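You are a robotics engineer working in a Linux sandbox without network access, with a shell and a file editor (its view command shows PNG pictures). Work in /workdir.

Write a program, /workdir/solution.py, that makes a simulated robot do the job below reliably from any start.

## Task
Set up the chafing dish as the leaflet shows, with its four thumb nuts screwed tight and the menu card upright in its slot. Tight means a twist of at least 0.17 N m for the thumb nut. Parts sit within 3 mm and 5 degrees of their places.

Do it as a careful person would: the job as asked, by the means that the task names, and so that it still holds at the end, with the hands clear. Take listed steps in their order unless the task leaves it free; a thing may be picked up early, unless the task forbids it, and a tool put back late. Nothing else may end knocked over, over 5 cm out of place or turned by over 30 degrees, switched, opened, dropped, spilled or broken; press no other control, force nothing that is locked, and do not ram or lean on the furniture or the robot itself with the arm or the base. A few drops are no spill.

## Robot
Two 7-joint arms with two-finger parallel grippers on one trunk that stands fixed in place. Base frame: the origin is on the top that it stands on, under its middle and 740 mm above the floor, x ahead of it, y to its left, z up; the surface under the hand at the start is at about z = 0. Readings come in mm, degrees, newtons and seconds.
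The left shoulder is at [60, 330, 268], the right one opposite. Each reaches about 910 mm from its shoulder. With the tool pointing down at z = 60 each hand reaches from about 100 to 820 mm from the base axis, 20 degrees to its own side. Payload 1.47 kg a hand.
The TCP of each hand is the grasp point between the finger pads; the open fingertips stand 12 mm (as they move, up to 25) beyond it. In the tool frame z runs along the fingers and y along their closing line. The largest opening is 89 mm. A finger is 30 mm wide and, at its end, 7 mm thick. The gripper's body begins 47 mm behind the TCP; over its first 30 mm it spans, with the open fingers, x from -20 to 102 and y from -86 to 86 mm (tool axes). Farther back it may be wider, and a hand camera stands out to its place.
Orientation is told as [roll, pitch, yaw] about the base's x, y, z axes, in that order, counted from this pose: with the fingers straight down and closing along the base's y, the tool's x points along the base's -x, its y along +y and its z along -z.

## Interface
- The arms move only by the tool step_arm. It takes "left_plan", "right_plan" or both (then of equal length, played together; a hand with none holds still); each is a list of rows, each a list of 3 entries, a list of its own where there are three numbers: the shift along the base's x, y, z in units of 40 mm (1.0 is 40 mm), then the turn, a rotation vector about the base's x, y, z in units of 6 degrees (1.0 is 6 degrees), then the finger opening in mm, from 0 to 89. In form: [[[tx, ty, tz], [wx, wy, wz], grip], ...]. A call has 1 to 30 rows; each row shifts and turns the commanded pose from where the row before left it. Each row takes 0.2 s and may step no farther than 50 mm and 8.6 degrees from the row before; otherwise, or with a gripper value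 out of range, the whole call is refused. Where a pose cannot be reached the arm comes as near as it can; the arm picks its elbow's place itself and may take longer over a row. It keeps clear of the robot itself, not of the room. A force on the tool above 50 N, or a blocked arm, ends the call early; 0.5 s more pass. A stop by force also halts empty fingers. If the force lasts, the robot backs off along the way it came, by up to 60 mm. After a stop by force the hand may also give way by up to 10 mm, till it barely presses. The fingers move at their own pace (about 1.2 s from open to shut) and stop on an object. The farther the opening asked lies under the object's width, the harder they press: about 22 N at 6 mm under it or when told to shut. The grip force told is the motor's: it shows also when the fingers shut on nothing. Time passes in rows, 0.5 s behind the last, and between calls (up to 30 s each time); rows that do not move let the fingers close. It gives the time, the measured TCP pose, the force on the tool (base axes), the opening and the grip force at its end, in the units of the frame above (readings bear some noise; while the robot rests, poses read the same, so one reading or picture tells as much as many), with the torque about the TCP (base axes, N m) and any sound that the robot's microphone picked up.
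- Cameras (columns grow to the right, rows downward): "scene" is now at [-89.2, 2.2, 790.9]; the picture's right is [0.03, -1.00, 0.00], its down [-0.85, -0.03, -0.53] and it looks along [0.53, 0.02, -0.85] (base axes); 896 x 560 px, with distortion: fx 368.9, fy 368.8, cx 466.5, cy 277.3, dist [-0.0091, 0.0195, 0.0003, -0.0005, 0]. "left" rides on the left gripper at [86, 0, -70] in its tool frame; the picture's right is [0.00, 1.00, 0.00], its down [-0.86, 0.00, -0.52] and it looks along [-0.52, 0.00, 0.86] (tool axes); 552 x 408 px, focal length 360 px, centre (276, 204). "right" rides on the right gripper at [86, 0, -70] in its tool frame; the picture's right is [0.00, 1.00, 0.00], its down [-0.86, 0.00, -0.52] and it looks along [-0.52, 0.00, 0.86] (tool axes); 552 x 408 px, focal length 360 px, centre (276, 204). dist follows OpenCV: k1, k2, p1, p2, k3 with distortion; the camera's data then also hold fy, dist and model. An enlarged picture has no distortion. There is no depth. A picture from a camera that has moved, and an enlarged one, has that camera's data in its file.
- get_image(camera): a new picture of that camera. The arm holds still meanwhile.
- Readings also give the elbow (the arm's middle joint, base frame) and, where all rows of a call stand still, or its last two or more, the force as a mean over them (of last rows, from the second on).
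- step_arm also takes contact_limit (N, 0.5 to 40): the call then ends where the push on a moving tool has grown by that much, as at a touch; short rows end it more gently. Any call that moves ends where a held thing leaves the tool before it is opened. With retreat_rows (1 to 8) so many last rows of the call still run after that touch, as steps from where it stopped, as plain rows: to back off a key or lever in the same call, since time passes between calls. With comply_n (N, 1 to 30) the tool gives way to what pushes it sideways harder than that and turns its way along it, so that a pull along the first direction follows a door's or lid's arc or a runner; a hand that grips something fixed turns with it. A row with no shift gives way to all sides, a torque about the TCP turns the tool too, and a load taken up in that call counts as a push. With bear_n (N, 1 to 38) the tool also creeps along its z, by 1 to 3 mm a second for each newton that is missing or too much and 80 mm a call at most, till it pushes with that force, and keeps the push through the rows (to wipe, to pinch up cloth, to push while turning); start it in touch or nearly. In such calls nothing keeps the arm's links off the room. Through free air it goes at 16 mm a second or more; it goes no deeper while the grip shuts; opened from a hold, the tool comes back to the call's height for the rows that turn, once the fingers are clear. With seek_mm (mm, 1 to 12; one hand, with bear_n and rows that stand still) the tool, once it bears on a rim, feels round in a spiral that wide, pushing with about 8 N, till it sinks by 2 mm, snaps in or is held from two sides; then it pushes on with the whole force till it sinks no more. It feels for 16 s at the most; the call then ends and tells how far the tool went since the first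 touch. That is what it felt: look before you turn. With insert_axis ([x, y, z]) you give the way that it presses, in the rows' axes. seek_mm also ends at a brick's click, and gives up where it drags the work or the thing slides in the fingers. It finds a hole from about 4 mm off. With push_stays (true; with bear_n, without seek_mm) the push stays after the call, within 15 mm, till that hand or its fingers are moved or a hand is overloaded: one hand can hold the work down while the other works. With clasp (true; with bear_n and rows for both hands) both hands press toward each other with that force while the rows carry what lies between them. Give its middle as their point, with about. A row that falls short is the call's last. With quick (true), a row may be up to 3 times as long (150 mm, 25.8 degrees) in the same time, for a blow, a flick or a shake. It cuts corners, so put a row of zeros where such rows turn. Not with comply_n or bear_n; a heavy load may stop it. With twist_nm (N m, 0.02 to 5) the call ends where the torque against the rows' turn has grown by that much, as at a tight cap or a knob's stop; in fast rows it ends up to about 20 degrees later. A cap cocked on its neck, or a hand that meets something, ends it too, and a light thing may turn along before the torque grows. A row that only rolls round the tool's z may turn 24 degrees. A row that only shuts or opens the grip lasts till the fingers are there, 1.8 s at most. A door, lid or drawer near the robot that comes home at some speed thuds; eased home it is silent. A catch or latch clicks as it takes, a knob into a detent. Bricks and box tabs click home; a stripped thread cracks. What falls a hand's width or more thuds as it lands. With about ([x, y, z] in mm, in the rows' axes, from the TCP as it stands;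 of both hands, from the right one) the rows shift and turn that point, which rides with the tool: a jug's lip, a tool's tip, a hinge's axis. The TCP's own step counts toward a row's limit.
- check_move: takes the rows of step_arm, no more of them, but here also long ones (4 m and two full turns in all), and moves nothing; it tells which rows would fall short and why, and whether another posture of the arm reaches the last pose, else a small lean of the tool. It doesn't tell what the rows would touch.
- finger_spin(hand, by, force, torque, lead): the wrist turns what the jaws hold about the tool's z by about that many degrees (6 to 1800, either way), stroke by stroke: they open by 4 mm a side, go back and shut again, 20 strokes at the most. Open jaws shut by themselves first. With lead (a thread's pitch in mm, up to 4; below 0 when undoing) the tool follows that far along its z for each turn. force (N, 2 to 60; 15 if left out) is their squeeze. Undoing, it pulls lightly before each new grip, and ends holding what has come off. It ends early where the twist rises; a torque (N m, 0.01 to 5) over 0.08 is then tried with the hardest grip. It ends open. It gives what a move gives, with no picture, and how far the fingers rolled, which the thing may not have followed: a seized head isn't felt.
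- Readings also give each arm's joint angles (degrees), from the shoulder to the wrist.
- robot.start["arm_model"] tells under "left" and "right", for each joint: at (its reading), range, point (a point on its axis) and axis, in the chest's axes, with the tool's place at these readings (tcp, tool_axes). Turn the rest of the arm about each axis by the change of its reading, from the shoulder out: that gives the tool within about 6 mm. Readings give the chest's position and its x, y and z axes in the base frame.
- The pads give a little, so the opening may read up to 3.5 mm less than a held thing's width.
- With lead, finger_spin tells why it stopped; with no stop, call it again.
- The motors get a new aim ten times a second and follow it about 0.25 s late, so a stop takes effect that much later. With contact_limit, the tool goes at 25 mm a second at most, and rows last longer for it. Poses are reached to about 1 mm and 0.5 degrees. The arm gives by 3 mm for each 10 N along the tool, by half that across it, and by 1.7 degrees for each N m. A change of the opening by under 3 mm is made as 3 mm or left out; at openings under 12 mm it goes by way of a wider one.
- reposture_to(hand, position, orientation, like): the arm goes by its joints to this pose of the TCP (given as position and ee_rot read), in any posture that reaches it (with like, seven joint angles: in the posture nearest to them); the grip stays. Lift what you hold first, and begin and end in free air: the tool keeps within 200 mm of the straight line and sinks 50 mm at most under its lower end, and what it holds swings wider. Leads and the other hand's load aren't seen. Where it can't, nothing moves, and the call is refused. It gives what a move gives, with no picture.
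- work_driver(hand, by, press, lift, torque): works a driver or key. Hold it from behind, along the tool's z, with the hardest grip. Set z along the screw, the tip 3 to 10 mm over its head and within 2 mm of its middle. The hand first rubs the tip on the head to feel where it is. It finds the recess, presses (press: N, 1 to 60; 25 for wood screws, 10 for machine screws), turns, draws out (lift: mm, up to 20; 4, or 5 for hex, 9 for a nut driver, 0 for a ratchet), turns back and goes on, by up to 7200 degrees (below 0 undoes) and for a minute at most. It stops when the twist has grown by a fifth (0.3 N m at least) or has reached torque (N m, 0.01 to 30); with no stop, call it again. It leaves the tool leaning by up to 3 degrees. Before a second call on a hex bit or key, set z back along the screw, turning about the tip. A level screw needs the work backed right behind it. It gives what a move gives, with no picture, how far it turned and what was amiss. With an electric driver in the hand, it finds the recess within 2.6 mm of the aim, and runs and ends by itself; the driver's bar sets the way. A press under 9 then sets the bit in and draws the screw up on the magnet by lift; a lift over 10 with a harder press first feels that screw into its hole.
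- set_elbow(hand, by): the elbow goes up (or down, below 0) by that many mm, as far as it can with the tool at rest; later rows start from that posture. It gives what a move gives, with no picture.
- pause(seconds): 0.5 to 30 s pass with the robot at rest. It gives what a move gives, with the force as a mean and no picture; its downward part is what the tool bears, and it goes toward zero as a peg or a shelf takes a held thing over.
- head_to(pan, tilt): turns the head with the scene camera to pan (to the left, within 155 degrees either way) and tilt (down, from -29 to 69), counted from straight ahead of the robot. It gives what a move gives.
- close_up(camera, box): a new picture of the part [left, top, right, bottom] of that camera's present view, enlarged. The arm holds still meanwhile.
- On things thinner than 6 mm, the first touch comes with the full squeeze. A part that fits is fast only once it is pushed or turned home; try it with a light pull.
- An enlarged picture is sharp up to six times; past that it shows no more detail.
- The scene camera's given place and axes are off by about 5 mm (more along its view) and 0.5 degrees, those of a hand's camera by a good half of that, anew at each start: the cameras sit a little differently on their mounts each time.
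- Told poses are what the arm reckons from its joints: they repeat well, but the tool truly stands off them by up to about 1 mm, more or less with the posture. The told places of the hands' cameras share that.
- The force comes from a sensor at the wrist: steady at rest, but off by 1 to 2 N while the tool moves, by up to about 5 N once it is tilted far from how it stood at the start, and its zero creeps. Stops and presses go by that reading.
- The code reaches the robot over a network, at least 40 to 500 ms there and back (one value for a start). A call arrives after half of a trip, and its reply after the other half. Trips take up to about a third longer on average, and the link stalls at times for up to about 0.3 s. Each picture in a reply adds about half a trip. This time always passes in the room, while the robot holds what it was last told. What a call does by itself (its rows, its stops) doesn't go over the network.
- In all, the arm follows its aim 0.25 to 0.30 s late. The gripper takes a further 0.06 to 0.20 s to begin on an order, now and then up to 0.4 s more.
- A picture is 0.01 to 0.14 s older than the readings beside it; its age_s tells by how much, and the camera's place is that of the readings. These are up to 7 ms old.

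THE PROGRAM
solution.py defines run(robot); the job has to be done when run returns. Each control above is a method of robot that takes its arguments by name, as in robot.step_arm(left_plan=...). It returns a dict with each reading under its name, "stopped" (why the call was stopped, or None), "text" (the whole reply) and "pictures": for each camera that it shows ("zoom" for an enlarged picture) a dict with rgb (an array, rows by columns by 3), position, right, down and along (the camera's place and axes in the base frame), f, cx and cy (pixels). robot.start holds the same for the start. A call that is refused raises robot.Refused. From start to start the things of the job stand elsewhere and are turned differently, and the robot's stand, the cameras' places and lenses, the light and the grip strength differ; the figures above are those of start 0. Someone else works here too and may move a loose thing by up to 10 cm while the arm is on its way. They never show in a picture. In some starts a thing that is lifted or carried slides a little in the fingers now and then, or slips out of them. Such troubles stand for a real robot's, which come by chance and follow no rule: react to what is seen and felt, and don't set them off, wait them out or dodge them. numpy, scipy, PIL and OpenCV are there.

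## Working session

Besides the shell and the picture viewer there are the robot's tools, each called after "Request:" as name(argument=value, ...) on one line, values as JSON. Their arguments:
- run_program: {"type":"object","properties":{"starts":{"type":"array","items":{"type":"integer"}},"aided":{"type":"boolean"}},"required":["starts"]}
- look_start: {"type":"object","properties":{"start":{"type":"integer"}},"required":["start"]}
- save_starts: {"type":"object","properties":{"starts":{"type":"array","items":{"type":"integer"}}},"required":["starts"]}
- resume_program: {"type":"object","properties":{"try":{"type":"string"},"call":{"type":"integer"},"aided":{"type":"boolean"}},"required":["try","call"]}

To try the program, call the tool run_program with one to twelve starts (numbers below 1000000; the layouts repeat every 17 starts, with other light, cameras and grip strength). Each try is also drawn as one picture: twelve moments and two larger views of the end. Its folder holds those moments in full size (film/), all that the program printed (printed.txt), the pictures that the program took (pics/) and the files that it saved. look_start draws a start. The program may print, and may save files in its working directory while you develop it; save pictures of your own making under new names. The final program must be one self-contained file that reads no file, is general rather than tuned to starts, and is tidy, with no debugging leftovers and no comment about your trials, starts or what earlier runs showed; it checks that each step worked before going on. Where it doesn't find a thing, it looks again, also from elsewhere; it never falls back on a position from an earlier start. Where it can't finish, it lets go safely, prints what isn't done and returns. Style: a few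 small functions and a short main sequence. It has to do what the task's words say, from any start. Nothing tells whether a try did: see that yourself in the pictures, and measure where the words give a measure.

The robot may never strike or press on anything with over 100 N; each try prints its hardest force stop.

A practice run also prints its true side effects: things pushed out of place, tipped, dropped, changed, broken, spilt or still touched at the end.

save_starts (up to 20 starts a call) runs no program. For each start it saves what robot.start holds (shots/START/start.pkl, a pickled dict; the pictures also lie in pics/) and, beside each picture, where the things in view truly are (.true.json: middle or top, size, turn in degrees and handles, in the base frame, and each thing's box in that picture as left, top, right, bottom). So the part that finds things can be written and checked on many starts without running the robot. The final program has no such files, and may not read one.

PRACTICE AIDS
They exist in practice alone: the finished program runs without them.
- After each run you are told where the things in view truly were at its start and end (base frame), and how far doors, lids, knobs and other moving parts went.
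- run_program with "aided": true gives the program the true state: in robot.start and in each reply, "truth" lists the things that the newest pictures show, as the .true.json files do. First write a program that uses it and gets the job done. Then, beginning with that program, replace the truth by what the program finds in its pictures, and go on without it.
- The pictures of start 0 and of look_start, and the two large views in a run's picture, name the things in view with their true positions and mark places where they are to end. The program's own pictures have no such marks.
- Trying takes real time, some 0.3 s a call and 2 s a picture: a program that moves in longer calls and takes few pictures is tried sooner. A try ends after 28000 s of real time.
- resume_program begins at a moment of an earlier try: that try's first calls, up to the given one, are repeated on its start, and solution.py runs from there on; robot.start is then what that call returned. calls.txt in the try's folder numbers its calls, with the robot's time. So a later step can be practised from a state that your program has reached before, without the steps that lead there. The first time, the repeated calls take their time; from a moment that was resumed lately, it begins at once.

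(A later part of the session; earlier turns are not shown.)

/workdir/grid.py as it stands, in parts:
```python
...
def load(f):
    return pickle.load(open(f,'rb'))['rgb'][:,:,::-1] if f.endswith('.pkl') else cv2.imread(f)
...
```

```bash
cd /workdir; cat src/g_handling.py dev.py exp.py solution.py lg.sh
```

```text
# ---------------------------------------------------------------- taking and setting down

RISE = 100
TILTS = (0, 12, -12, 24, -24, 36, -36)


class Lost(Trouble):
    """A part is not where it was thought to be."""

    def __init__(self, part):
        super().__init__(f"the {part.kind.name} is not where it should be")
        self.part = part


@dataclass
class Seat:
    """Where a part belongs on its base, and how deep it goes in."""
    kind: Kind
    base: Part
    local: np.ndarray
    depth: float

    @property
    def pose(self):
        return levelled(self.base.pose @ self.local, self.base.pose[2, 3] + self.local[2, 3])


@dataclass
class Plan:
    cost: float
    arm: Arm
    part: Part
    hold: Hold
    grasp: np.ndarray                               # the tool's pose in the part's frame
    joints: np.ndarray


def grasp_pose(hold, tilt):
    height = hold.low + 15 * (np.cos(np.radians(tilt)) + abs(np.sin(np.radians(tilt))))
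    return pose(hold.x, hold.y, height, hold.yaw, tilt) @ DOWN @ pose(z=15 - fingertip(hold.width))


def turns_of(kind):
    return range(0, 360, kind.period or 15)


def plan_move(cell, parts, goal, tilts=TILTS):
    """The easiest way to take one of these parts that also serves to set it down at `goal`; None if there is none."""
    kind, best, known = parts[0].kind, None, {}
    rooms = {arm: arm.room() for arm in cell.arms}

    def access(arm, T, gap):
        key = arm, gap, (T.round(2) + 0.0).tobytes()
        if key not in known:
            known[key] = arm.access(T, gap, RISE, rooms[arm])
        return known[key]

    for tilt, arm, hold in product(tilts, cell.arms, kind.holds):
        grasp, base_cost = grasp_pose(hold, tilt), hold.cost + abs(tilt) * 0.8
        for part, turn in product(parts, turns_of(kind)):
            if best and base_cost >= best.cost:
                break
            take = access(arm, part.pose @ grasp, hold.width + 14)
            put = take and access(arm, goal @ pose(yaw=turn) @ grasp, hold.width + 8)
            if put:
                cost = base_cost + take.cost + put.cost + abs(take.joints - put.joints).max() / 40
                if not best or cost < best.cost:
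                    best = Plan(cost, arm, part, hold, grasp, take.joints)
    return best


def glide(arm, T, **options):
    stopped = arm.slide(T, **options)
    if stopped:
        raise Trouble(f"the {arm.name} hand was stopped: {stopped}")


def settle(arm, goal):
    """Takes the load to pose `goal` as exactly as it goes; the last small steps are halved, as they overshoot."""
    glide(arm, goal @ inv(arm.carried))
    for _ in range(4):
        miss, turn = goal[:3, 3] - arm.load.pose[:3, 3], turn_between(arm.load.pose, goal)
        turn *= abs(turn) > 45 / max(arm.load.kind.size, 80)
        if norm(miss[:2]) < 0.4 and not turn.any():
            break
        middle = pose(*arm.load.pose[:3, 3])
        glide(arm, middle @ from_twist(0.55 * np.r_[miss[:2], 0, turn]) @ inv(middle) @ arm.tool)


def finger_axes(arm):
    """Upright axes at the pads, with y along the closing line."""
    return pose(*apply(arm.tool, [0, 0, 12]), heading(arm.tool[:3, 1]) - 90)


def check_load(arm):
    """Sees whether the part still lies in the fingers as it did, and if not, how it lies now."""
    part, cell = arm.load, arm.cell
    picture = arm.look(part.corners)
    as_before = fit([part], [picture], np.full(6, 0.1), solids=cell.solids(but=[part]), reach=2)
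    found = refit(cell, [part], [picture], [0.7, 0.3, 5, 2, 6, 1], axes=finger_axes(arm), reach=8)
    if found and found.quality > as_before.quality + 0.12:
        arm.carried = inv(arm.tool) @ part.pose
    elif not is_sure(part.kind, as_before):
        raise Lost(part)
    part.pose = arm.tool @ arm.carried


def approach(plan):
    """Brings the open fingers down to just over the part, following it by eye."""
    arm, part, hold = plan.arm, plan.part, plan.hold
    height = max(half[2] + frame[2, 3] for frame, half in part.kind.solids) - hold.low + 10
    arm.travel(plan.joints)
    arm.stay(gap=max(hold.width + 30, 70))
    for _ in range(4):
        if not refit(arm.cell, [part], [arm.look(part.corners)], reach=12):
            raise Lost(part)
        target = shifted(part.pose @ plan.grasp, z=height)
        if distance(arm.tool, target) < 3:
            return
        glide(arm, target, gap=hold.width + 14)
    raise Lost(part)


def pick(plan):
    arm, part, width = plan.arm, plan.part, plan.hold.width
    approach(plan)
    glide(arm, part.pose @ plan.grasp, contact_limit=6)
    arm.stay(gap=max(width - 10, 0))
    seen = refit(arm.cell, [part], [arm.look(part.corners)], [2, 2, 0.01, 0.5, 0.05, 2], axes=finger_axes(arm), reach=3)
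    if not seen or not -3.8 < arm.read("finger_gap") - width < 2:
        raise Lost(part)
    arm.load, arm.carried, arm.width, part.seated = part, inv(arm.tool) @ part.pose, width, False
    glide(arm, shifted(arm.tool, z=25), pace=8)
    glide(arm, shifted(arm.tool, z=RISE - 25))
    check_load(arm)


def carry(arm, goal):
    """Takes the load to over `goal`, turned in the handiest of the ways that come to the same; tells which."""
    room, ways = arm.room(), []
    for turn in turns_of(arm.load.kind):
        way = arm.access(goal @ pose(yaw=turn) @ inv(arm.carried), arm.width + 8, RISE, room)
        if way:
            ways.append((way.cost + abs(way.joints - arm.joints).max() / 40, turn, way.joints))
    if not ways:
        raise Trouble(f"the {arm.load.kind.name} can't be set down as it is held")
    _, turn, joints = min(ways, key=lambda way: way[0])
    arm.travel(joints)
    return turn


def aim(arm, seat, turn, height):
    """Looks at the load and at what it goes on, and takes it to `height` over its seat."""
    cell = arm.cell
    stand = cell.of(TRAY) + [other for other in cell.parts if other.seated]
    check_load(arm)
    refit(cell, stand, [arm.look()], [3, 3, 0.01, 0.01, 0.01, 1], reach=4)
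    settle(arm, shifted(seat.pose @ pose(yaw=turn), z=height))


def lower(arm, level, limit=6):
    """Lowers the load till it touches; tells how far over `level` it then is."""
    arm.slide(shifted(arm.tool, z=level - 2 - arm.load.pose[2, 3]), pace=3, contact_limit=limit)
    return arm.load.pose[2, 3] - level


def withdraw(arm):
    """Opens the fingers and takes them straight up."""
    arm.stay(gap=max(arm.opening, arm.read("finger_gap") + 9))
    arm.load = None
    glide(arm, shifted(arm.tool, z=25), pace=8)
    glide(arm, shifted(arm.tool, z=RISE - 25), gap=max(arm.opening, 50))


"""dev harness: logging proxy, overlays, state pickles"""
import sys,time,pickle,os,traceback,importlib
import numpy as np, cv2
import prog as P
np.set_printoptions(precision=2,suppress=True,linewidth=200)
LOG=None; N=[0]; TRUTH={}
def log(*a):
    global LOG
    if LOG is None: LOG=open('log.txt','w')
    print(*a,file=LOG,flush=True)
def fmt(T):
    e=P.Rotation.from_matrix(T[:3,:3]).as_euler('xyz',degrees=True)
    return '(%.1f %.1f %.1f|%.1f %.1f %.1f)'%(*T[:3,3],*e)
class Proxy:
    def __init__(s,robot): s.r=robot; s.start=robot.start; s.Refused=robot.Refused; s.t0=time.time(); s.keep(robot.start)
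    def keep(s,r):
        for t in r.get('truth') or []:
            if isinstance(t,dict): TRUTH.setdefault('last',[]).append(t)
    def __getattr__(s,name):
        def f(**k):
            N[0]+=1; d={}
            for a,v in k.items():
                if a.endswith('_plan'):
                    v2=np.array([r[0]+r[1] for r in v]).sum(0)*[40,40,40,6,6,6]; d[a[0]]=f'{len(v)}x{v2.round(1)} g{v[-1][2]:.0f}'
                elif a in('like','orientation','position','box'): d[a[:3]]=np.round(v).astype(int).tolist()
                else: d[a]=v
            head=f'#{N[0]} {name} '+' '.join(f'{a}={v}' for a,v in d.items())
            try: r=getattr(s.r,name)(**k)
            except s.r.Refused as e: log(head,'REFUSED',e); raise
            h=k.get('hand') or ('left' if 'left_plan' in k else 'right' if 'right_plan' in k else None)
            TRUTH['last']=[]; s.keep(r)
            if h:
                extra=[l for l in r['text'].split('\n') if not any(l.startswith(p) for p in('time','left_','right_','chest','head pan','truth'))]
                log(head,f"\n     t{r.get('time')}/{time.time()-s.t0:.0f}",r.get(h+'_position'),r.get(h+'_ee_rot'),'F',r.get(h+'_force'),'M',r.get(h+'_wrist_torque'),'gap',r.get(h+'_finger_gap'),r.get(h+'_finger_force'),*extra)
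            else: log(head)
            return r
        return f
def draw(im,pic,parts,col,solids=()):
    for u,v in pic.edges(parts,solids)[1]:
        if abs(u)<5000 and abs(v)<5000: cv2.circle(im,(int((u-.5)*16),int((v-.5)*16)),14,col,-1,cv2.LINE_AA,4)
_init=P.Picture.__init__
def init(s,data,*a,**k):
    _init(s,data,*a,**k); s.im=data['rgb'][:,:,::-1].copy(); s.n=N[0]; s.args=({k:v for k,v in data.items()},a); s.truth=TRUTH.get('last') or []
P.Picture.__init__=init
_refit=P.refit; SAVE=[True]
_fit=P.fit; LAST=[None]
def fit(*a,**k):
    LAST[0]=_fit(*a,**k); return LAST[0]
P.fit=fit
def near(part,truth):
    c=P.apply(P.inv(part.pose),part.corners); c=P.apply(part.pose,(c.min(0)+c.max(0))/2)
    t=[a for a in truth if a.get('name','').endswith(part.kind.name)]
    if not t: return ''
    a=min(t,key=lambda a:P.norm(c-a['centre'])); per=part.kind.period or 1
    return f"err{(c-a['centre']).round(1)} yaw{(P.heading(part.pose[:3,0])-a['yaw']+per/2)%per-per/2:.1f} tilt{a['tilt']}"
def refit(cell,parts,pictures,*a,**k):
    before=[p.moved(P.EYE) for p in parts]; t=time.time()
    if SAVE[0]:
        os.makedirs('o',exist_ok=True)
        if SAVE[0]=='all': pickle.dump(dict(parts=pack(before),others=pack([p for p in cell.parts if p not in parts]),pics=[p.args for p in pictures],a=a,k=k),open(f'o/{N[0]:04d}_{parts[0].kind.name.split()[-1]}.pkl','wb'))
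    r=_refit(cell,parts,pictures,*a,**k); f=LAST[0]
    after=[p.moved(f.move) for p in before]
    log('   fit',parts[0].kind.name,len(parts),'OK' if r else 'FAIL',f'q{f.quality:.2f} n{f.count}',fmt(after[0].pose),'d',after[0].pose[:3,3]-before[0].pose[:3,3],P.turn_between(P.EYE,f.move),near(after[0],pictures[-1].truth),f'{time.time()-t:.1f}s',*(['mount',fmt(f.mount)] if 'mount_spread' in k else []))
    if SAVE[0]:
        for pic in pictures:
            draw(pic.im,pic,after,(0,0,255) if r else (255,0,255),cell.solids(but=parts)); cv2.imwrite(f'o/{pic.n:04d}.jpg',pic.im)
    return r
P.refit=refit
KINDS={k.name:k for k in vars(P).values() if isinstance(k,P.Kind)}
def pack(parts): return [dict(vars(p),kind=p.kind.name) for p in parts]
def unpack(ps): return [P.Part(**dict(p,kind=KINDS[p['kind']])) for p in ps]
def save(cell,name):
    os.makedirs('s',exist_ok=True)
    d=dict(parts=pack(cell.parts),mount=cell.mount,head=cell.head,state={k:v for k,v in cell.state.items() if k not in('pictures','truth')},n=N[0],
      arms=[(a.mount,a.opening,cell.parts.index(a.load) if a.load else None,a.carried,a.width) for a in cell.arms],extra={k:v for k,v in vars(cell).items() if k in('table',)})
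    pickle.dump(d,open(f's/{name}.pkl','wb')); log('== SAVED',name,'at call',N[0])
class Fake:
    Refused=Exception
def load(robot,path):
    d=pickle.load(open(path if path[0]=='/' else '/workdir/runs/'+path,'rb'))
    if robot is None: robot=Fake(); robot.start=d['state']
    cell=P.Cell.__new__(P.Cell); cell.robot=robot; cell.state={**d['state'],**robot.start}; cell.parts=unpack(d['parts']); cell.mount,cell.head=d['mount'],d['head']
    vars(cell).update(d.get('extra',{}))
    cell.arms=[P.Arm(cell,n) for n in P.SIDES]; N[0]=d['n']
    for a,(m,o,l,c,*w) in zip(cell.arms,d['arms']): a.width=(w or [0])[0]; a.mount,a.opening,a.load,a.carried=m,o,None if l is None else cell.parts[l],c
    return cell
def guard(fn):
    def run(robot):
        try: fn(Proxy(robot))
        except Exception as e:
            log(traceback.format_exc()); print('EXC',repr(e))
    return run
def resume(robot):
    """loads the saved state whose time is that of robot.start"""
    import glob
    k=os.getcwd().split('_start')[-1].split('_')[0]
    best=None
    for f in sorted(glob.glob(f'/workdir/runs/*_start{k}/s/*.pkl'),reverse=True):
        st=pickle.load(open(f,'rb'))['state']
        e=sum(abs(np.array(st[h+'_joint angles'])-robot.start[h+'_joint angles']).sum() for h in P.SIDES)+abs(st['time']-robot.start['time'])*.2
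        if best is None or e<best[0]: best=e,f
    log('resume',best); return load(robot,best[1])

_plan=P.plan_move
def plan_move(cell,parts,goal,*a,**k):
    t=time.time(); plan=_plan(cell,parts,goal,*a,**k)
    if plan: log('== PLAN',plan.part.kind.name,plan.arm.name,round(plan.cost),list(vars(plan.hold).values())[:4],'tilt',round(P.lean(plan.grasp@P.DOWN)),plan.joints.round(),round(time.time()-t,1))
    else: log('== NO PLAN',parts[0].kind.name,fmt(goal),round(time.time()-t,1))
    return plan
P.plan_move=plan_move
_detect=P.detect
def detect(cell,group,picture,area,*a,**k):
    t=time.time(); r=_detect(cell,group,picture,area,*a,**k)
    log('   detect',group[0].kind.name,np.round(area),[fmt(p.pose) for p in r[:4]],f'{time.time()-t:.1f}s')
    if SAVE[0]:
        os.makedirs('o',exist_ok=True)
        if r: draw(picture.im,picture,r,(0,255,0))
        cv2.imwrite(f'o/{picture.n:04d}.jpg',picture.im)
        if SAVE[0]=='all': pickle.dump(dict(parts=pack(group),others=pack(cell.parts),pics=[picture.args],a=(area,*a),k=k),open(f'o/{picture.n:04d}_detect.pkl','wb'))
    return r
P.detect=detect
import dev; from dev import log,fmt,save,load,guard
from prog import *
dev.SAVE[0]='all'
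def scene(cell,part,spread=[5,5,5,3,3,3]):
    p=part.moved(EYE); saved=cell.parts; cell.parts=[q for q in saved if q is not part]
    refit(cell,[p],[cell.look(part.corners)],spread,reach=10); cell.parts=saved
def fetch(cell,seat,**k):
    for _ in range(4):
        if not cell.of(seat.kind,False): look_for(cell,seat.kind,seat.pose[:3,3])
        plan=plan_move(cell,cell.of(seat.kind,False),seat.pose,**k)
        for arm in cell.arms:
            if arm is not plan.arm: arm.park()
        try:
            pick(plan); return plan.arm
        except Trouble as e:
            log('== TROUBLE',e)
            if plan.arm.load and plan.arm.read('finger_gap')>plan.hold.width-3.5: raise
            withdraw(plan.arm); plan.arm.park(); cell.parts.remove(plan.part); look_for(cell,seat.kind,plan.part.pose[:3,3])
def spin(arm):
    for i in range(4):
        r=arm.order('finger_spin',hand=arm.name,by=1800,force=15,torque=0.25,lead=1)
        if r['stopped'] or 'twist' in r['text']: break
def simple(cell,seat,**k):
    arm=fetch(cell,seat,**k); part=arm.load; turn=carry(arm,seat.pose)
    if seat.kind is FRAME: scene(cell,part); save(cell,'frameover')
    aim(arm,seat,turn,seat.depth+18); aim(arm,seat,turn,seat.depth+5)
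    if seat.kind is FRAME: scene(cell,part)
    over=lower(arm,seat.pose[2,3]); log('== over',over)
    if seat.kind is NUT: spin(arm)
    elif over>2.5:
        arm.stay(10,bear_n=8,seek_mm=3,insert_axis=[0,0,-1]); log('== over',lower(arm,seat.pose[2,3]))
    withdraw(arm); part.seated=True; part.pose=seat.pose@pose(yaw=turn)
    refit(cell,[part],[arm.look(part.corners)],[3,3,3,1,1,3]); log('== RESULT',fmt(inv(seat.pose)@part.pose))
    part.pose=levelled(part.pose,seat.pose[2,3])
import sys; sys.path.insert(0,'/workdir')
from exp import *
@guard
def run(robot):
    cell=Cell(robot); get_ready(cell); save(cell,'ready')
    tray=cell.of(TRAY)[0]
    for x in (-55,55): simple(cell,Seat(CAN,tray,pose(x,0,12),12))
    save(cell,'cans')
    for x,y in SOCKETS: simple(cell,Seat(LEG,tray,pose(x,y,12),22))
    save(cell,'legs')
    simple(cell,Seat(FRAME,tray,pose(z=112),9)); save(cell,'frame')
    for leg in cell.of(LEG)[:1]: simple(cell,Seat(NUT,leg,pose(z=112),9),tilts=[0]); save(cell,'nut')
    simple(cell,Seat(PAN,cell.of(FRAME)[0],pose(z=-31),43)); save(cell,'pan')
    for x in (-53,53): simple(cell,Seat(DISH,cell.of(PAN)[0],pose(x,0,3),43))
    save(cell,'dishes')
    for dish in cell.of(DISH): simple(cell,Seat(LID,dish,pose(z=59),5))
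    save(cell,'lids')
# usage: lg.sh RUN [grep-pattern]  -- compact log
grep -E "${2:-.}" /workdir/runs/$1/log.txt | sed -e 's/ *\(left\|right\) joints allow.*\]//' | cut -c1-${W:-230}
```

```bash
cd /workdir; ls runs; for s in 5 3 0; do echo "=== $s"; awk '/SAVED legs/{f=1} f' runs/013_start$s/log.txt | sed -e 's/ *\(left\|right\) joints allow.*\]//' | cut -c1-260 | head -70; done | head -150
```

```text
002_start1
003_start0
004_start0
005_start14
005_start15
005_start19
005_start2
005_start31
005_start32
006_start0
007_start0
008_start0
008_start1
008_start14
008_start15
008_start2
008_start3
008_start5
008_start9
009_start0
009_start5
010_start0
010_start5
011_start0
012_start0
013_start0
013_start3
013_start5
013_start9
=== 5
== SAVED legs at call 207
== PLAN pan frame right 1 [-132.25, 0, 1.2, 90] tilt 0 [-7. 36.  0. 84.  0. 60. -9.] 0.1
#208 reposture_to hand=left pos=[442, 485, 378] ori=[0, 0, -158] lik=[-22, -12, 0, 105, 0, 87, 0] 
     t319.5/475 [442.4, 485.0, 377.9] [0.0, 0.1, -158.0] F [-0.8, -0.1, 0.5] M [0.02, -0.11, -0.01] gap 50.5 0.1
#209 reposture_to hand=right pos=[681, -404, 125] ori=[0, 0, -177] lik=[-7, 36, 0, 84, 0, 60, -9] 
     t322.1/478 [680.6, -403.5, 125.6] [0.0, 0.1, -177.3] F [-0.2, 0.3, -0.3] M [-0.07, -0.03, -0.01] gap 88.8 0.1
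#210 step_arm r=1x[0 0 0 0 0 0] g72 
     t324.3/480 [680.7, -403.7, 124.7] [0.0, 0.1, -177.3] F [-0.3, 0.4, 0.2] M [-0.08, -0.05, -0.01] gap 70.8 0.0
#211 close_up camera=right box=[0, 0, 407, 301]
   fit pan frame 1 OK q0.87 n87 (674.0 -272.2 -0.0|-0.0 -0.0 92.8) d [-0.72 -0.72 -0.  ] [0.  0.  0.1] err[-0.   0.8 -0. ] yaw-0.2 tilt0 0.0s
#212 step_arm r=4x[ -0.3  -0.6 -79.   -0.    0.1   0.1] g56 
     t326.3/483 [680.4, -403.6, 46.1] [0.0, 0.1, -177.3] F [-0.2, 0.3, 0.3] M [-0.07, -0.03, -0.01] gap 56.0 0.1
#213 close_up camera=right box=[0, 0, 552, 408]
   fit pan frame 1 OK q0.82 n63 (673.5 -272.3 -0.0|-0.0 -0.0 92.7) d [-0.52 -0.17 -0.  ] [ 0.    0.   -0.04] err[-0.5  0.7 -0. ] yaw-0.3 tilt0 0.0s
#214 step_arm r=2x[ -0.6  -0.8 -21.2  -0.    0.1   0. ] g56 contact_limit=6 
     t328.3/486 [679.7, -404.9, 24.8] [0.0, 0.1, -177.3] F [0.0, 0.3, -0.1] M [-0.05, 0.01, -0.01] gap 56.0 0.0
#215 step_arm r=1x[0 0 0 0 0 0] g32 
     t329.9/489 [679.8, -404.8, 25.1] [0.0, -0.1, -177.4] F [0.3, 0.4, 0.7] M [0.15, 0.33, -0.12] gap 41.2 23.4
#216 close_up camera=right box=[0, 0, 552, 408]
   fit pan frame 1 OK q0.76 n43 (674.5 -272.1 -0.0|0.0 0.0 92.9) d [ 1.04  0.21 -0.04] [-0.02  0.    0.16] err[ 0.5  0.9 -0. ] yaw-0.1 tilt0 0.0s
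#217 step_arm r=4x[ 0.  0. 25.  0.  0.  0.] g32 
     t331.9/493 [679.7, -404.6, 49.7] [0.0, -0.2, -177.3] F [-0.2, 0.3, -0.2] M [-0.05, -0.03, -0.01] gap 32.0 0.2 stopped in row 4 (right hand): the held thing left the tool; the commanded pose is now the measured one
== TROUBLE the right hand was stopped: stopped in row 4 (right hand): the held thing left the tool; the commanded pose is now the measured one
#218 step_arm r=1x[0 0 0 0 0 0] g41 
     t333.1/494 [679.9, -404.6, 49.9] [0.0, -0.1, -177.3] F [-0.2, 0.4, -0.2] M [-0.07, -0.03, -0.01] gap 40.8 0.1
#219 step_arm r=4x[ 0.  0. 25.  0.  0.  0.] g41 
     t334.6/496 [680.0, -404.3, 75.3] [0.0, -0.1, -177.3] F [0.0, 0.3, -0.1] M [-0.05, -0.01, -0.02] gap 40.8 0.1
#220 step_arm r=4x[ 0.  0. 75.  0.  0.  0.] g50 
     t336.2/498 [679.0, -404.0, 149.6] [0.0, -0.2, -177.3] F [-0.3, 0.3, -0.2] M [-0.06, -0.04, -0.01] gap 50.0 0.2
#221 reposture_to hand=right pos=[442, -485, 378] ori=[0, 0, 158] lik=[-22, -12, 0, 105, 0, 87, 0] 
     t338.9/500 [443.3, -484.8, 377.5] [0.3, 0.0, 158.0] F [0.3, 0.3, -0.3] M [-0.05, 0.04, -0.01] gap 50.0 0.1
#222 close_up camera=scene box=[452, 175, 676, 315]
   detect pan frame [ 524.  824. -422. -122.] ['(674.0 -271.4 0.0|0.0 0.0 93.2)'] 0.4s
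== PLAN pan frame right 1 [-132.25, 0, 1.2, 90] tilt 0 [ -7.  36.   0.  84.   0.  60. -10.] 0.1
#223 reposture_to hand=left pos=[442, 485, 378] ori=[0, 0, -158] lik=[-22, -12, 0, 105, 0, 87, 0] 
     t340.8/504 [442.6, 484.8, 378.1] [0.0, 0.1, -158.1] F [-0.5, 0.0, 0.4] M [0.0, -0.07, 0.0] gap 50.5 0.1
#224 reposture_to hand=right pos=[681, -403, 125] ori=[0, 0, -177] lik=[-7, 36, 0, 84, 0, 60, -10] 
     t342.8/506 [682.3, -402.9, 124.7] [-0.1, -0.1, -176.8] F [-0.4, 0.5, -0.3] M [-0.07, -0.05, -0.01] gap 50.0 0.0
#225 step_arm r=1x[0 0 0 0 0 0] g72 
     t344.9/508 [681.6, -402.8, 125.2] [-0.1, 0.1, -176.8] F [-0.2, 0.3, 0.2] M [-0.06, -0.03, -0.01] gap 70.8 0.1
#226 close_up camera=right box=[0, 0, 407, 301]
   fit pan frame 1 OK q0.83 n87 (672.2 -271.7 -0.0|0.0 -0.0 93.1) d [-1.83 -0.35 -0.  ] [ 0.    0.   -0.05] err[ 0.2  1.3 -0. ] yaw0.1 tilt0 0.0s
#227 step_arm r=4x[ -2.2  -1.  -79.5  -0.1   0.1  -0.1] g56 
     t346.9/511 [679.4, -403.8, 45.6] [-0.1, 0.1, -176.9] F [-0.2, -0.1, 0.2] M [-0.01, -0.03, -0.01] gap 56.0 0.0
#228 close_up camera=right box=[0, 0, 552, 408]
   fit pan frame 1 OK q0.82 n63 (672.2 -272.0 -0.0|0.0 -0.0 93.1) d [-0.03 -0.31 -0.  ] [ 0.    0.   -0.06] err[ 0.2  1.  -0. ] yaw0.1 tilt0 0.0s
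#229 step_arm r=2x[ -0.2  -0.3 -20.7  -0.1   0.1  -0. ] g56 contact_limit=6 
     t349.0/513 [678.5, -404.8, 24.6] [-0.1, 0.1, -176.9] F [0.0, 0.2, -0.1] M [-0.04, 0.0, -0.01] gap 56.0 0.1
#230 step_arm r=1x[0 0 0 0 0 0] g32 
     t350.6/516 [678.5, -404.1, 25.1] [0.4, 0.1, -177.0] F [-0.3, 0.2, 1.4] M [-0.01, -0.01, -0.07] gap 41.2 23.0
#231 close_up camera=right box=[0, 0, 552, 408]
   fit pan frame 1 OK q0.74 n44 (672.8 -271.8 -0.0|0.0 0.0 93.2) d [ 0.62  0.18 -0.02] [-0.01  0.    0.19] err[ 0.8  0.2 -0. ] yaw0.2 tilt0 0.0s
#232 step_arm r=4x[ 0.  0. 25.  0.  0.  0.] g32 
     t352.6/520 [678.6, -404.8, 49.0] [0.5, 0.0, -176.8] F [0.0, 0.1, -3.7] M [-0.49, -0.04, -0.01] gap 40.8 23.6
#233 step_arm r=4x[ 0.  0. 75.  0.  0.  0.] g32 
     t354.2/522 [678.7, -404.2, 124.1] [0.2, -0.1, -176.8] F [0.1, 0.2, -0.5] M [-0.03, 0.02, -0.01] gap 32.0 0.1 stopped in row 4 (right hand): the held thing left the tool; the commanded pose is now the measured one
== TROUBLE the right hand was stopped: stopped in row 4 (right hand): the held thing left the tool; the commanded pose is now the measured one
#234 step_arm r=1x[0 0 0 0 0 0] g41 
     t355.4/523 [679.0, -404.2, 124.5] [0.2, -0.1, -176.8] F [-0.1, 0.1, 0.0] M [-0.02, -0.01, -0.01] gap 40.8 0.0
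#235 step_arm r=4x[ 0.  0. 25.  0.  0.  0.] g41 
     t357.0/524 [678.9, -404.1, 149.3] [0.2, -0.1, -176.8] F [-0.1, 0.2, -0.2] M [-0.05, -0.02, -0.02] gap 40.8 0.0
#236 step_arm r=4x[ 0.  0. 75.  0.  0.  0.] g50 
     t358.6/526 [678.3, -404.2, 223.8] [0.2, -0.1, -176.8] F [-0.3, 0.2, -0.3] M [-0.05, -0.03, -0.01] gap 50.0 0.1
#237 reposture_to hand=right pos=[442, -485, 378] ori=[0, 0, 158] lik=[-22, -12, 0, 105, 0, 87, 0] 
     t360.5/528 [442.3, -484.8, 378.3] [0.0, 0.1, 158.0] F [0.0, 0.2, -0.3] M [-0.04, -0.01, -0.02] gap 50.0 0.1
#238 close_up camera=scene box=[452, 175, 676, 315]
   detect pan frame [ 523.  823. -422. -122.] ['(672.2 -275.5 0.0|0.0 0.0 93.6)'] 0.4s
== PLAN pan frame right 1 [-132.25, 0, 1.2, 90] tilt 0 [ -7.  36.   0.  84.   0.  60. -11.] 0.1
#239 reposture_to hand=left pos=[442, 485, 378] ori=[0, 0, -158] lik=[-22, -12, 0, 105, 0, 87, 0] 
     t362.5/532 [442.4, 484.5, 377.6] [0.0, 0.1, -158.1] F [-0.4, 0.0, 0.4] M [-0.01, -0.05, 0.0] gap 50.5 0.1
=== 3
== SAVED legs at call 202
== PLAN pan frame right 17 [132.25, 0, 1.2, 90] tilt 12 [ 10.  48.   0.  66.   9.  57. -44.] 0.2
#203 reposture_to hand=right pos=[756, -184, 128] ori=[0, 12, -131] lik=[10, 48, 0, 66, 9, 57, -44] 
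     t298.8/448 [756.2, -184.3, 127.5] [0.0, 12.2, -131.0] F [0.2, -0.4, -0.3] M [0.07, 0.04, 0.03] gap 50.4 0.0
#204 step_arm r=1x[0 0 0 0 0 0] g72 
     t300.2/449 [756.2, -184.2, 127.7] [0.1, 12.2, -130.9] F [-0.1, -0.4, -0.5] M [0.08, -0.01, 0.02] gap 71.3 0.0
#205 close_up camera=right box=[136, 27, 552, 335]
   fit pan frame 1 OK q0.94 n101 (857.5 -269.9 0.0|0.0 0.0 139.3) d [ 0.08 -0.49  0.  ] [-0.    0.    0.08] err[-0.5 -1.9  0. ] yaw0.3 tilt0 0.0s
#206 step_arm r=4x[ -0.1  -0.8 -79.4  -0.1   0.2   0.2] g56 
     t302.1/451 [756.2, -185.2, 49.2] [-0.1, 12.1, -130.9] F [-0.2, -0.3, 0.2] M [0.05, -0.02, 0.01] gap 55.2 0.1
#207 close_up camera=right box=[0, 0, 552, 408]
   fit pan frame 1 OK q0.86 n54 (858.0 -269.8 0.0|0.0 0.0 139.2) d [ 0.47  0.06 -0.  ] [-0.   -0.   -0.05] err[-0.  -1.8  0. ] yaw0.2 tilt0 0.0s
#208 step_arm r=2x[  0.4   0.3 -21.7  -0.1  -0.    0.1] g56 contact_limit=6 
     t304.1/455 [757.1, -184.8, 27.5] [0.0, 12.0, -130.3] F [0.0, -0.2, -0.1] M [0.05, 0.0, 0.02] gap 55.2 0.0 the right upper arm leant on something, up to 19 N
#209 step_arm r=1x[0 0 0 0 0 0] g32 
     t305.6/457 [756.0, -185.0, 27.2] [0.3, 11.7, -130.4] F [-0.3, -0.6, -0.2] M [0.1, 0.02, -0.17] gap 40.7 26.1 the right upper arm leant on something, up to 18 N
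#210 close_up camera=right box=[0, 0, 552, 408]
   fit pan frame 1 OK q0.82 n36 (859.2 -269.9 0.0|0.0 0.0 139.5) d [ 1.23 -0.06  0.01] [-0.   -0.    0.22] err[ 0.2 -1.9  0. ] yaw0.5 tilt0 0.0s
#211 step_arm r=4x[ 0.  0. 25.  0.  0.  0.] g32 
     t308.4/463 [757.3, -185.9, 52.1] [0.0, 11.5, -130.3] F [0.2, -0.3, -4.0] M [0.35, 0.4, 0.02] gap 41.2 26.4 the right upper arm leant on something, up to 20 N
#212 step_arm r=4x[ 0.  0. 75.  0.  0.  0.] g32 
     t310.2/466 [758.5, -186.4, 129.3] [0.0, 12.0, -130.3] F [0.0, -0.2, -0.1] M [0.04, 0.01, 0.02] gap 31.2 0.1 stopped in row 4 (right hand): the held thing left the tool; the commanded pose is now the measured one
== TROUBLE the right hand was stopped: stopped in row 4 (right hand): the held thing left the tool; the commanded pose is now the measured one
#213 step_arm r=1x[0 0 0 0 0 0] g40 
     t312.1/467 [757.5, -184.9, 129.1] [0.0, 11.9, -130.3] F [0.0, -0.4, -0.4] M [0.07, 0.0, 0.02] gap 40.5 0.0
#214 step_arm r=4x[ 0.  0. 25.  0.  0.  0.] g40 
     t313.7/469 [757.3, -185.0, 152.8] [0.0, 11.9, -130.3] F [-0.2, -0.2, -0.4] M [0.05, -0.03, 0.0] gap 40.5 0.1
#215 step_arm r=4x[ 0.  0. 75.  0.  0.  0.] g50 
     t315.3/471 [757.7, -185.2, 227.6] [0.0, 11.9, -130.4] F [-0.2, -0.1, -0.4] M [0.03, -0.03, 0.01] gap 50.4 0.0
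#216 reposture_to hand=right pos=[442, -485, 378] ori=[0, 0, 158] lik=[-22, -12, 0, 105, 0, 87, 0] 
     t318.2/473 [443.4, -483.8, 378.5] [-0.2, 0.1, 158.1] F [-0.3, -0.1, 0.0] M [0.03, -0.05, 0.01] gap 50.4 0.0
#217 close_up camera=scene box=[447, 127, 671, 267]
   detect pan frame [ 711. 1011. -419. -119.] ['(852.4 -270.7 0.0|0.0 0.0 139.9)'] 0.4s
== PLAN pan frame right 16 [132.25, 0, 1.2, 90] tilt 12 [ 10.  46.   0.  69.   9.  56. -45.] 0.2
#218 reposture_to hand=right pos=[750, -187, 128] ori=[0, 12, -130] lik=[10, 46, 0, 69, 9, 56, -45] 
     t322.1/479 [750.1, -188.5, 128.8] [0.2, 11.9, -130.1] F [0.1, -0.2, -0.4] M [0.04, 0.01, 0.01] gap 50.4 0.0
#219 step_arm r=1x[0 0 0 0 0 0] g72 
     t324.2/482 [750.0, -187.1, 127.4] [0.2, 11.9, -130.1] F [0.1, -0.2, -0.4] M [0.06, 0.0, 0.02] gap 71.3 0.0
#220 close_up camera=right box=[135, 26, 552, 334]
   fit pan frame 1 OK q0.94 n102 (853.4 -271.3 0.0|0.0 -0.0 140.0) d [ 1.04 -0.65  0.  ] [-0.   0.   0.1] err[-0.6 -2.3  0. ] yaw0.0 tilt0 0.0s
#221 step_arm r=4x[  0.9  -0.7 -79.1   0.2   0.1   0.2] g56 
     t326.1/485 [751.1, -187.9, 48.9] [-0.2, 12.2, -130.1] F [0.0, -0.3, -0.1] M [0.06, -0.01, 0.02] gap 55.2 0.1
#222 close_up camera=right box=[0, 0, 552, 408]
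   fit pan frame 1 OK q0.82 n54 (853.9 -271.1 0.0|0.0 -0.0 140.0) d [ 0.52  0.16 -0.  ] [-0.   -0.   -0.07] err[-0.1 -2.1  0. ] yaw-0.0 tilt0 0.0s
#223 step_arm r=2x[  0.4   0.4 -21.4  -0.3  -0.    0. ] g56 contact_limit=6 
     t328.1/488 [751.4, -187.4, 26.8] [0.0, 11.9, -129.8] F [0.6, -0.7, -0.5] M [0.11, 0.09, 0.04] gap 55.2 0.0 the right upper arm leant on something, up to 7 N
#224 step_arm r=1x[0 0 0 0 0 0] g32 
     t329.7/491 [751.1, -187.1, 26.7] [-0.2, 12.0, -130.0] F [-1.5, 0.2, 0.6] M [0.01, 0.11, 0.02] gap 40.7 26.1 the right upper arm leant on something, up to 11 N
#225 close_up camera=right box=[0, 0, 552, 408]
   fit pan frame 1 OK q0.82 n36 (854.1 -271.9 0.0|0.0 0.0 139.9) d [ 0.13 -0.77  0.  ] [-0.  -0.  -0.1] err[-0.9 -1.9  0. ] yaw-0.1 tilt0 0.0s
#226 step_arm r=4x[ 0.  0. 25.  0.  0.  0.] g32 
     t332.6/498 [751.3, -187.6, 52.6] [-0.1, 12.0, -130.0] F [-0.1, -0.4, -3.9] M [0.37, 0.36, 0.01] gap 41.2 26.4 the right upper arm leant on something, up to 9 N
#227 step_arm r=4x[ 0.  0. 75.  0.  0.  0.] g32 
     t334.1/500 [751.4, -187.0, 127.6] [-0.1, 11.9, -129.9] F [-0.1, -0.4, -4.1] M [0.37, 0.37, 0.02] gap 41.2 26.5
#228 close_up camera=right box=[0, 0, 552, 408]
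   fit pan frame 1 OK q0.78 n38 (855.3 -270.2 97.4|0.3 -0.7 140.6) d [ 0.82  1.57 -3.73] [0.37 0.78 0.63] err[ 0.4 -2.2  3.4] yaw0.6 tilt3 0.0s
#229 reposture_to hand=right pos=[726, -187, 230] ori=[0, 12, -128] lik=[8, 36, 2, 68, 8, 66, -44] 
     t336.0/504 [730.8, -186.3, 234.3] [1.3, 12.9, -128.5] F [0.3, -0.2, -0.3] M [0.04, 0.04, 0.02] gap 31.2 0.1 stopped (right hand): the held thing left the tool; the commanded pose is now the measured one
Traceback (most recent call last):
  File "/workdir/dev.py", line 89, in run
    try: fn(Proxy(robot))
         ~~^^^^^^^^^^^^^^
  File "solution.py", line 11, in run
    simple(cell,Seat(FRAME,tray,pose(z=112),9)); save(cell,'frame')
    ~~~~~~^^^^^^^^^^^^^^^^^^^^^^^^^^^^^^^^^^^^^
  File "/workdir/exp.py", line 24, in simple
    arm=fetch(cell,seat,**k); part=arm.load; turn=carry(arm,seat.pose)
                                                  ~~~~~^^^^^^^^^^^^^^^
  File "/workdir/prog.py", line 948, in carry
    arm.travel(joints)
=== 0
== SAVED legs at call 207
== PLAN pan frame right 34 [132.25, 30, 1.2, 90] tilt 12 [  4.  50.   0.  63.  10.  59. -49.] 0.4
#208 reposture_to hand=left pos=[442, 485, 378] ori=[0, 0, -158] lik=[-22, -12, 0, 105, 0, 87, 0] 
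     t333.1/496 [442.4, 484.4, 377.6] [-0.2, 0.0, -157.9] F [-0.5, -0.2, 0.1] M [0.03, -0.08, 0.0] gap 88.8 0.0
#209 reposture_to hand=right pos=[745, -241, 232] ori=[0, 12, -129] lik=[4, 40, 0, 63, 10, 69, -49] 
     t335.6/499 [745.1, -242.0, 231.2] [0.0, 12.4, -129.3] F [0.1, 0.6, 0.2] M [-0.11, 0.01, -0.01] gap 50.4 0.0
#210 reposture_to hand=right pos=[771, -245, 128] ori=[0, 12, -131] lik=[4, 50, 0, 63, 10, 59, -49] 
```

View /workdir/start0/pics/000_scene.png

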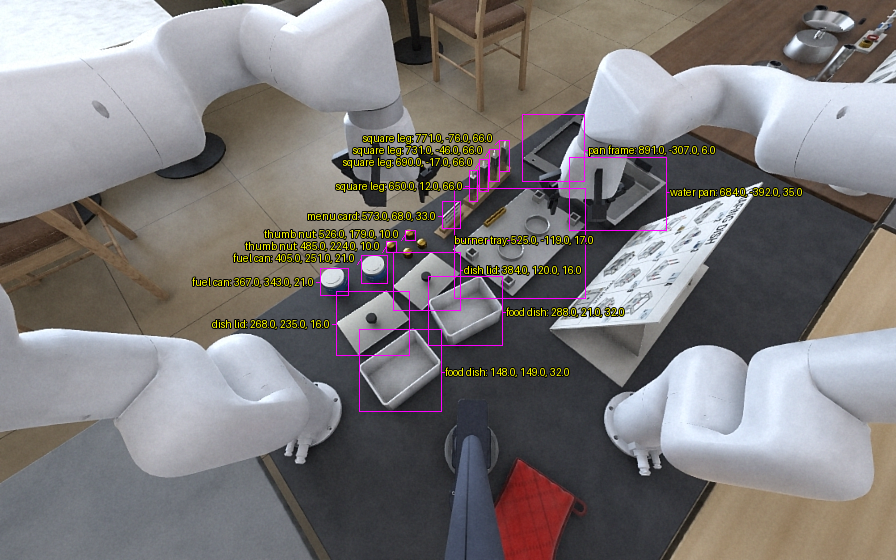

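```bash
cd /workdir; awk '/SAVED legs/{f=1} f' runs/013_start5/log.txt | sed -e 's/ *\(left\|right\) joints allow.*\]//' | cut -c1-200 | sed -n '78,175p' | grep -v reposture | grep -A1 -E "g32|fit" | grep -v '^--'; ls runs/013_start5; cat runs/013_start5/printed.txt | head -20; python3 -c "
import json
for t in json.load(open('shots/5/pics/000_scene.true.json')):
    if 'frame' in t['name'] or 'pan' in t['name']: print(t)"; cat tv.py | head -30
```

```text
   fit pan frame 1 OK q0.92 n63 (671.1 -276.3 -0.0|0.0 -0.0 93.5) d [ 0.46 -0.14 -0.  ] [-0.    0.   -0.09] err[ 0.1  0.7 -0. ] yaw0.5 tilt0 0.0s
#245 step_arm r=2x[  0.3  -0.7 -20.9   0.4   0.   -0.1] g56 contact_limit=6 
#246 step_arm r=1x[0 0 0 0 0 0] g32 
     t373.0/546 [679.4, -408.5, 25.0] [-0.1, 0.0, -176.6] F [-0.4, -0.2, -0.2] M [-0.07, -0.27, -0.06] gap 41.2 23.4
   fit pan frame 1 OK q0.73 n41 (670.7 -276.3 -0.0|0.0 0.0 93.7) d [-0.42  0.02 -0.04] [-0.02 -0.    0.27] err[ 0.7  0.7 -0. ] yaw-0.3 tilt0 0.0s
#248 step_arm r=4x[ 0.  0. 25.  0.  0.  0.] g32 
     t375.0/551 [678.8, -408.6, 49.4] [-0.2, 0.0, -176.6] F [-0.2, -0.1, -3.7] M [-0.45, -0.07, 0.0] gap 40.8 23.1
#249 step_arm r=4x[ 0.  0. 75.  0.  0.  0.] g32 
     t376.6/553 [679.2, -408.6, 124.8] [-0.3, 0.0, -176.5] F [-0.4, 0.4, -0.2] M [-0.07, -0.05, -0.01] gap 32.0 0.1 stopped in row 4 (right hand): the held thing left the tool; the commanded pose is n
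   fit pan frame 1 OK q0.84 n87 (667.6 -279.7 -0.0|0.0 -0.0 93.8) d [-1.79 -0.66 -0.  ] [ 0.    0.   -0.02] err[-0.4  0.3 -0. ] yaw-0.2 tilt0 0.0s
#259 step_arm r=4x[ -1.9  -0.7 -79.5   0.2  -0.1   0.1] g56 
   fit pan frame 1 OK q0.92 n63 (668.1 -279.5 -0.0|0.0 -0.0 93.7) d [ 0.49  0.14 -0.  ] [ 0.    0.   -0.06] err[ 0.1  0.5 -0. ] yaw-0.3 tilt0 0.0s
#261 step_arm r=2x[  0.6  -0.1 -20.3  -0.1   0.1  -0.4] g56 contact_limit=6 
#262 step_arm r=1x[0 0 0 0 0 0] g32 
     t396.1/575 [677.0, -411.7, 25.3] [0.0, 0.0, -176.5] F [0.3, -0.7, -0.1] M [-0.09, -0.2, -0.08] gap 40.8 23.9
   fit pan frame 1 OK q0.76 n42 (667.9 -279.3 0.0|0.0 -0.0 93.8) d [-0.16  0.24  0.01] [0.  0.  0.1] err[-0.1  0.7  0. ] yaw-0.2 tilt0 0.0s
#264 step_arm r=4x[ 0.  0. 25.  0.  0.  0.] g32 
     t398.1/579 [676.7, -411.9, 50.1] [0.3, 0.1, -176.3] F [-0.3, -0.2, -3.6] M [-0.44, -0.1, -0.02] gap 40.8 23.7
#265 step_arm r=4x[ 0.  0. 75.  0.  0.  0.] g32 
     t399.7/582 [676.8, -412.0, 125.5] [0.0, 0.1, -176.3] F [0.3, 0.2, -3.7] M [-0.52, 0.02, 0.0] gap 40.8 23.4
   fit pan frame 1 OK q0.84 n41 (667.0 -279.7 99.2|0.5 0.2 94.1) d [-0.25 -0.06 -0.98] [-0.23  0.55  0.05] err[0.1 0.3 1.2] yaw0.1 tilt1 0.0s
     t401.3/585 [650.3, -408.4, 218.8] [0.0, 0.2, -176.3] F [-0.4, 0.3, -3.1] M [-0.5, -0.09, -0.01] gap 41.2 24.0
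   fit pan frame 1 OK q0.81 n184 (530.5 112.2 206.5|-0.0 2.0 91.2) d [ 0.31 -0.65 -5.04] [-1.91 -0.35 -0.08] err[ 0.5  0.4 -0.5] yaw0.2 tilt2 0.0s
== SAVED frameover at call 269
   fit pan frame 1 OK q0.64 n41 (531.1 112.6 209.5|1.0 0.7 90.8) d [ 0.95 -0.26 -2.12] [-0.61  0.69 -0.42] err[0.2 1.7 2.5] yaw-0.2 tilt2 0.0s
#271 close_up camera=right box=[0, 0, 552, 408]
   fit burner tray 7 FAIL q0.58 n113 (531.1 115.1 0.0|0.0 -0.0 90.8) d [-0.43  2.2   0.  ] [ 0.   -0.   -0.26] err[-0.9  2.2  0. ] yaw-0.2 tilt0 0.1s
#272 step_arm r=4x[  0.4  -0.  -72.    0.7  -1.    0.2] g32 
     t406.3/597 [534.6, -20.1, 165.7] [-1.0, 1.2, -178.9] F [-0.3, 0.1, -3.4] M [-0.51, -0.05, -0.02] gap 41.2 23.9
#273 step_arm r=1x[-0.4  0.2  0.5 -0.2  0.3 -0. ] g32 
     t407.3/599 [534.0, -19.9, 165.6] [-0.6, 0.6, -179.4] F [-0.3, 0.3, -3.6] M [-0.53, -0.06, -0.02] gap 41.2 23.6
#274 step_arm r=1x[-0.1  0.   0.   0.   0.   0.3] g32 
     t408.2/601 [533.6, -19.4, 166.0] [-0.4, 0.6, -178.8] F [0.2, 0.6, -3.4] M [-0.54, 0.0, -0.01] gap 41.2 23.7
#275 step_arm r=1x[ 0.3 -0.2 -0.2  0.1  0.  -0. ] g32 
     t409.3/602 [534.8, -20.2, 165.3] [-0.4, 0.6, -178.9] F [-0.1, 0.3, -3.4] M [-0.52, -0.04, -0.01] gap 41.2 23.8
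#276 step_arm r=1x[-0.5  0.2 -0.2  0.1 -0.  -0. ] g32 
     t410.3/604 [533.3, -20.7, 165.4] [-0.6, 0.7, -178.8] F [0.0, 0.3, -3.6] M [-0.53, -0.01, -0.01] gap 41.2 23.8
   fit pan frame 1 FAIL q0.59 n41 (529.3 112.3 140.8|0.3 -0.6 91.8) d [-1.46  0.25  1.39] [0.55 0.32 0.63] err[-0.6  0.2  3.8] yaw0.8 tilt1 0.0s
Traceback (most recent call last):
calls.txt
film.png
log.txt
o
printed.txt
s
solution.py
EXC Lost('the pan frame is not where it should be')
import sys,time,pickle,json
from prog import *
def draw(im,pic,kind,T,col=(0,0,255),solids=(),s=1):
    for u,v in pic.edges(kind,T,solids)[1]*s:
        if abs(u)<5000 and abs(v)<5000: cv2.circle(im,(int(u),int(v)),1,col,-1)
def truth(i):
    d={}
    for c in ['scene','left','right']:
        for t in json.load(open(f'/workdir/shots/{i%17}/pics/000_{c}.true.json'))['things']: d[(t['name'],tuple(t['centre']))]=t
    return list(d.values())
if __name__=='__main__':
  ims=[]
  for i in map(int,sys.argv[1:]):
    d=pickle.load(open(f'runs/008_start{i}/scene.pkl','rb'))[3]; pic=Picture(d); im=d['rgb'][:,:,::-1].copy(); tr=truth(i)
    for kind,n in {**KIT,EASEL:1}.items():
        t=time.time(); c=search(kind,pic,(50,1000,-550,650),count=n+3); t=time.time()-t
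        F=[fit(kind,T,[pic],np.array([30,30,4,.5,.5,15]),reach=10) for T in c]; out=[]
        for f in F:
            ctr=apply(f.pose,[0,-11,0] if kind is TRAY else [0,0,0]); e=min([norm(ctr[:2]-a['centre'][:2]) for a in tr if a['name']==kind.name] or [-1])
            out.append(f'{f.quality:.2f}/{e:.0f}')
        for f in sorted(F,key=lambda f:-f.quality)[:n]: draw(im,pic,kind,f.pose)
        print(i,kind.name,f'{t:.1f}s',*out)
    ims.append(im)
  cv2.imwrite('v/a.png',np.vstack([np.hstack(ims[k:k+2]) for k in range(0,len(ims),2)]))Traceback (most recent call last):
  File "<string>", line 4, in <module>
    if 'frame' in t['name'] or 'pan' in t['name']: print(t)
                  ~^^^^^^^^
TypeError: string indices must be integers, not 'str'
```

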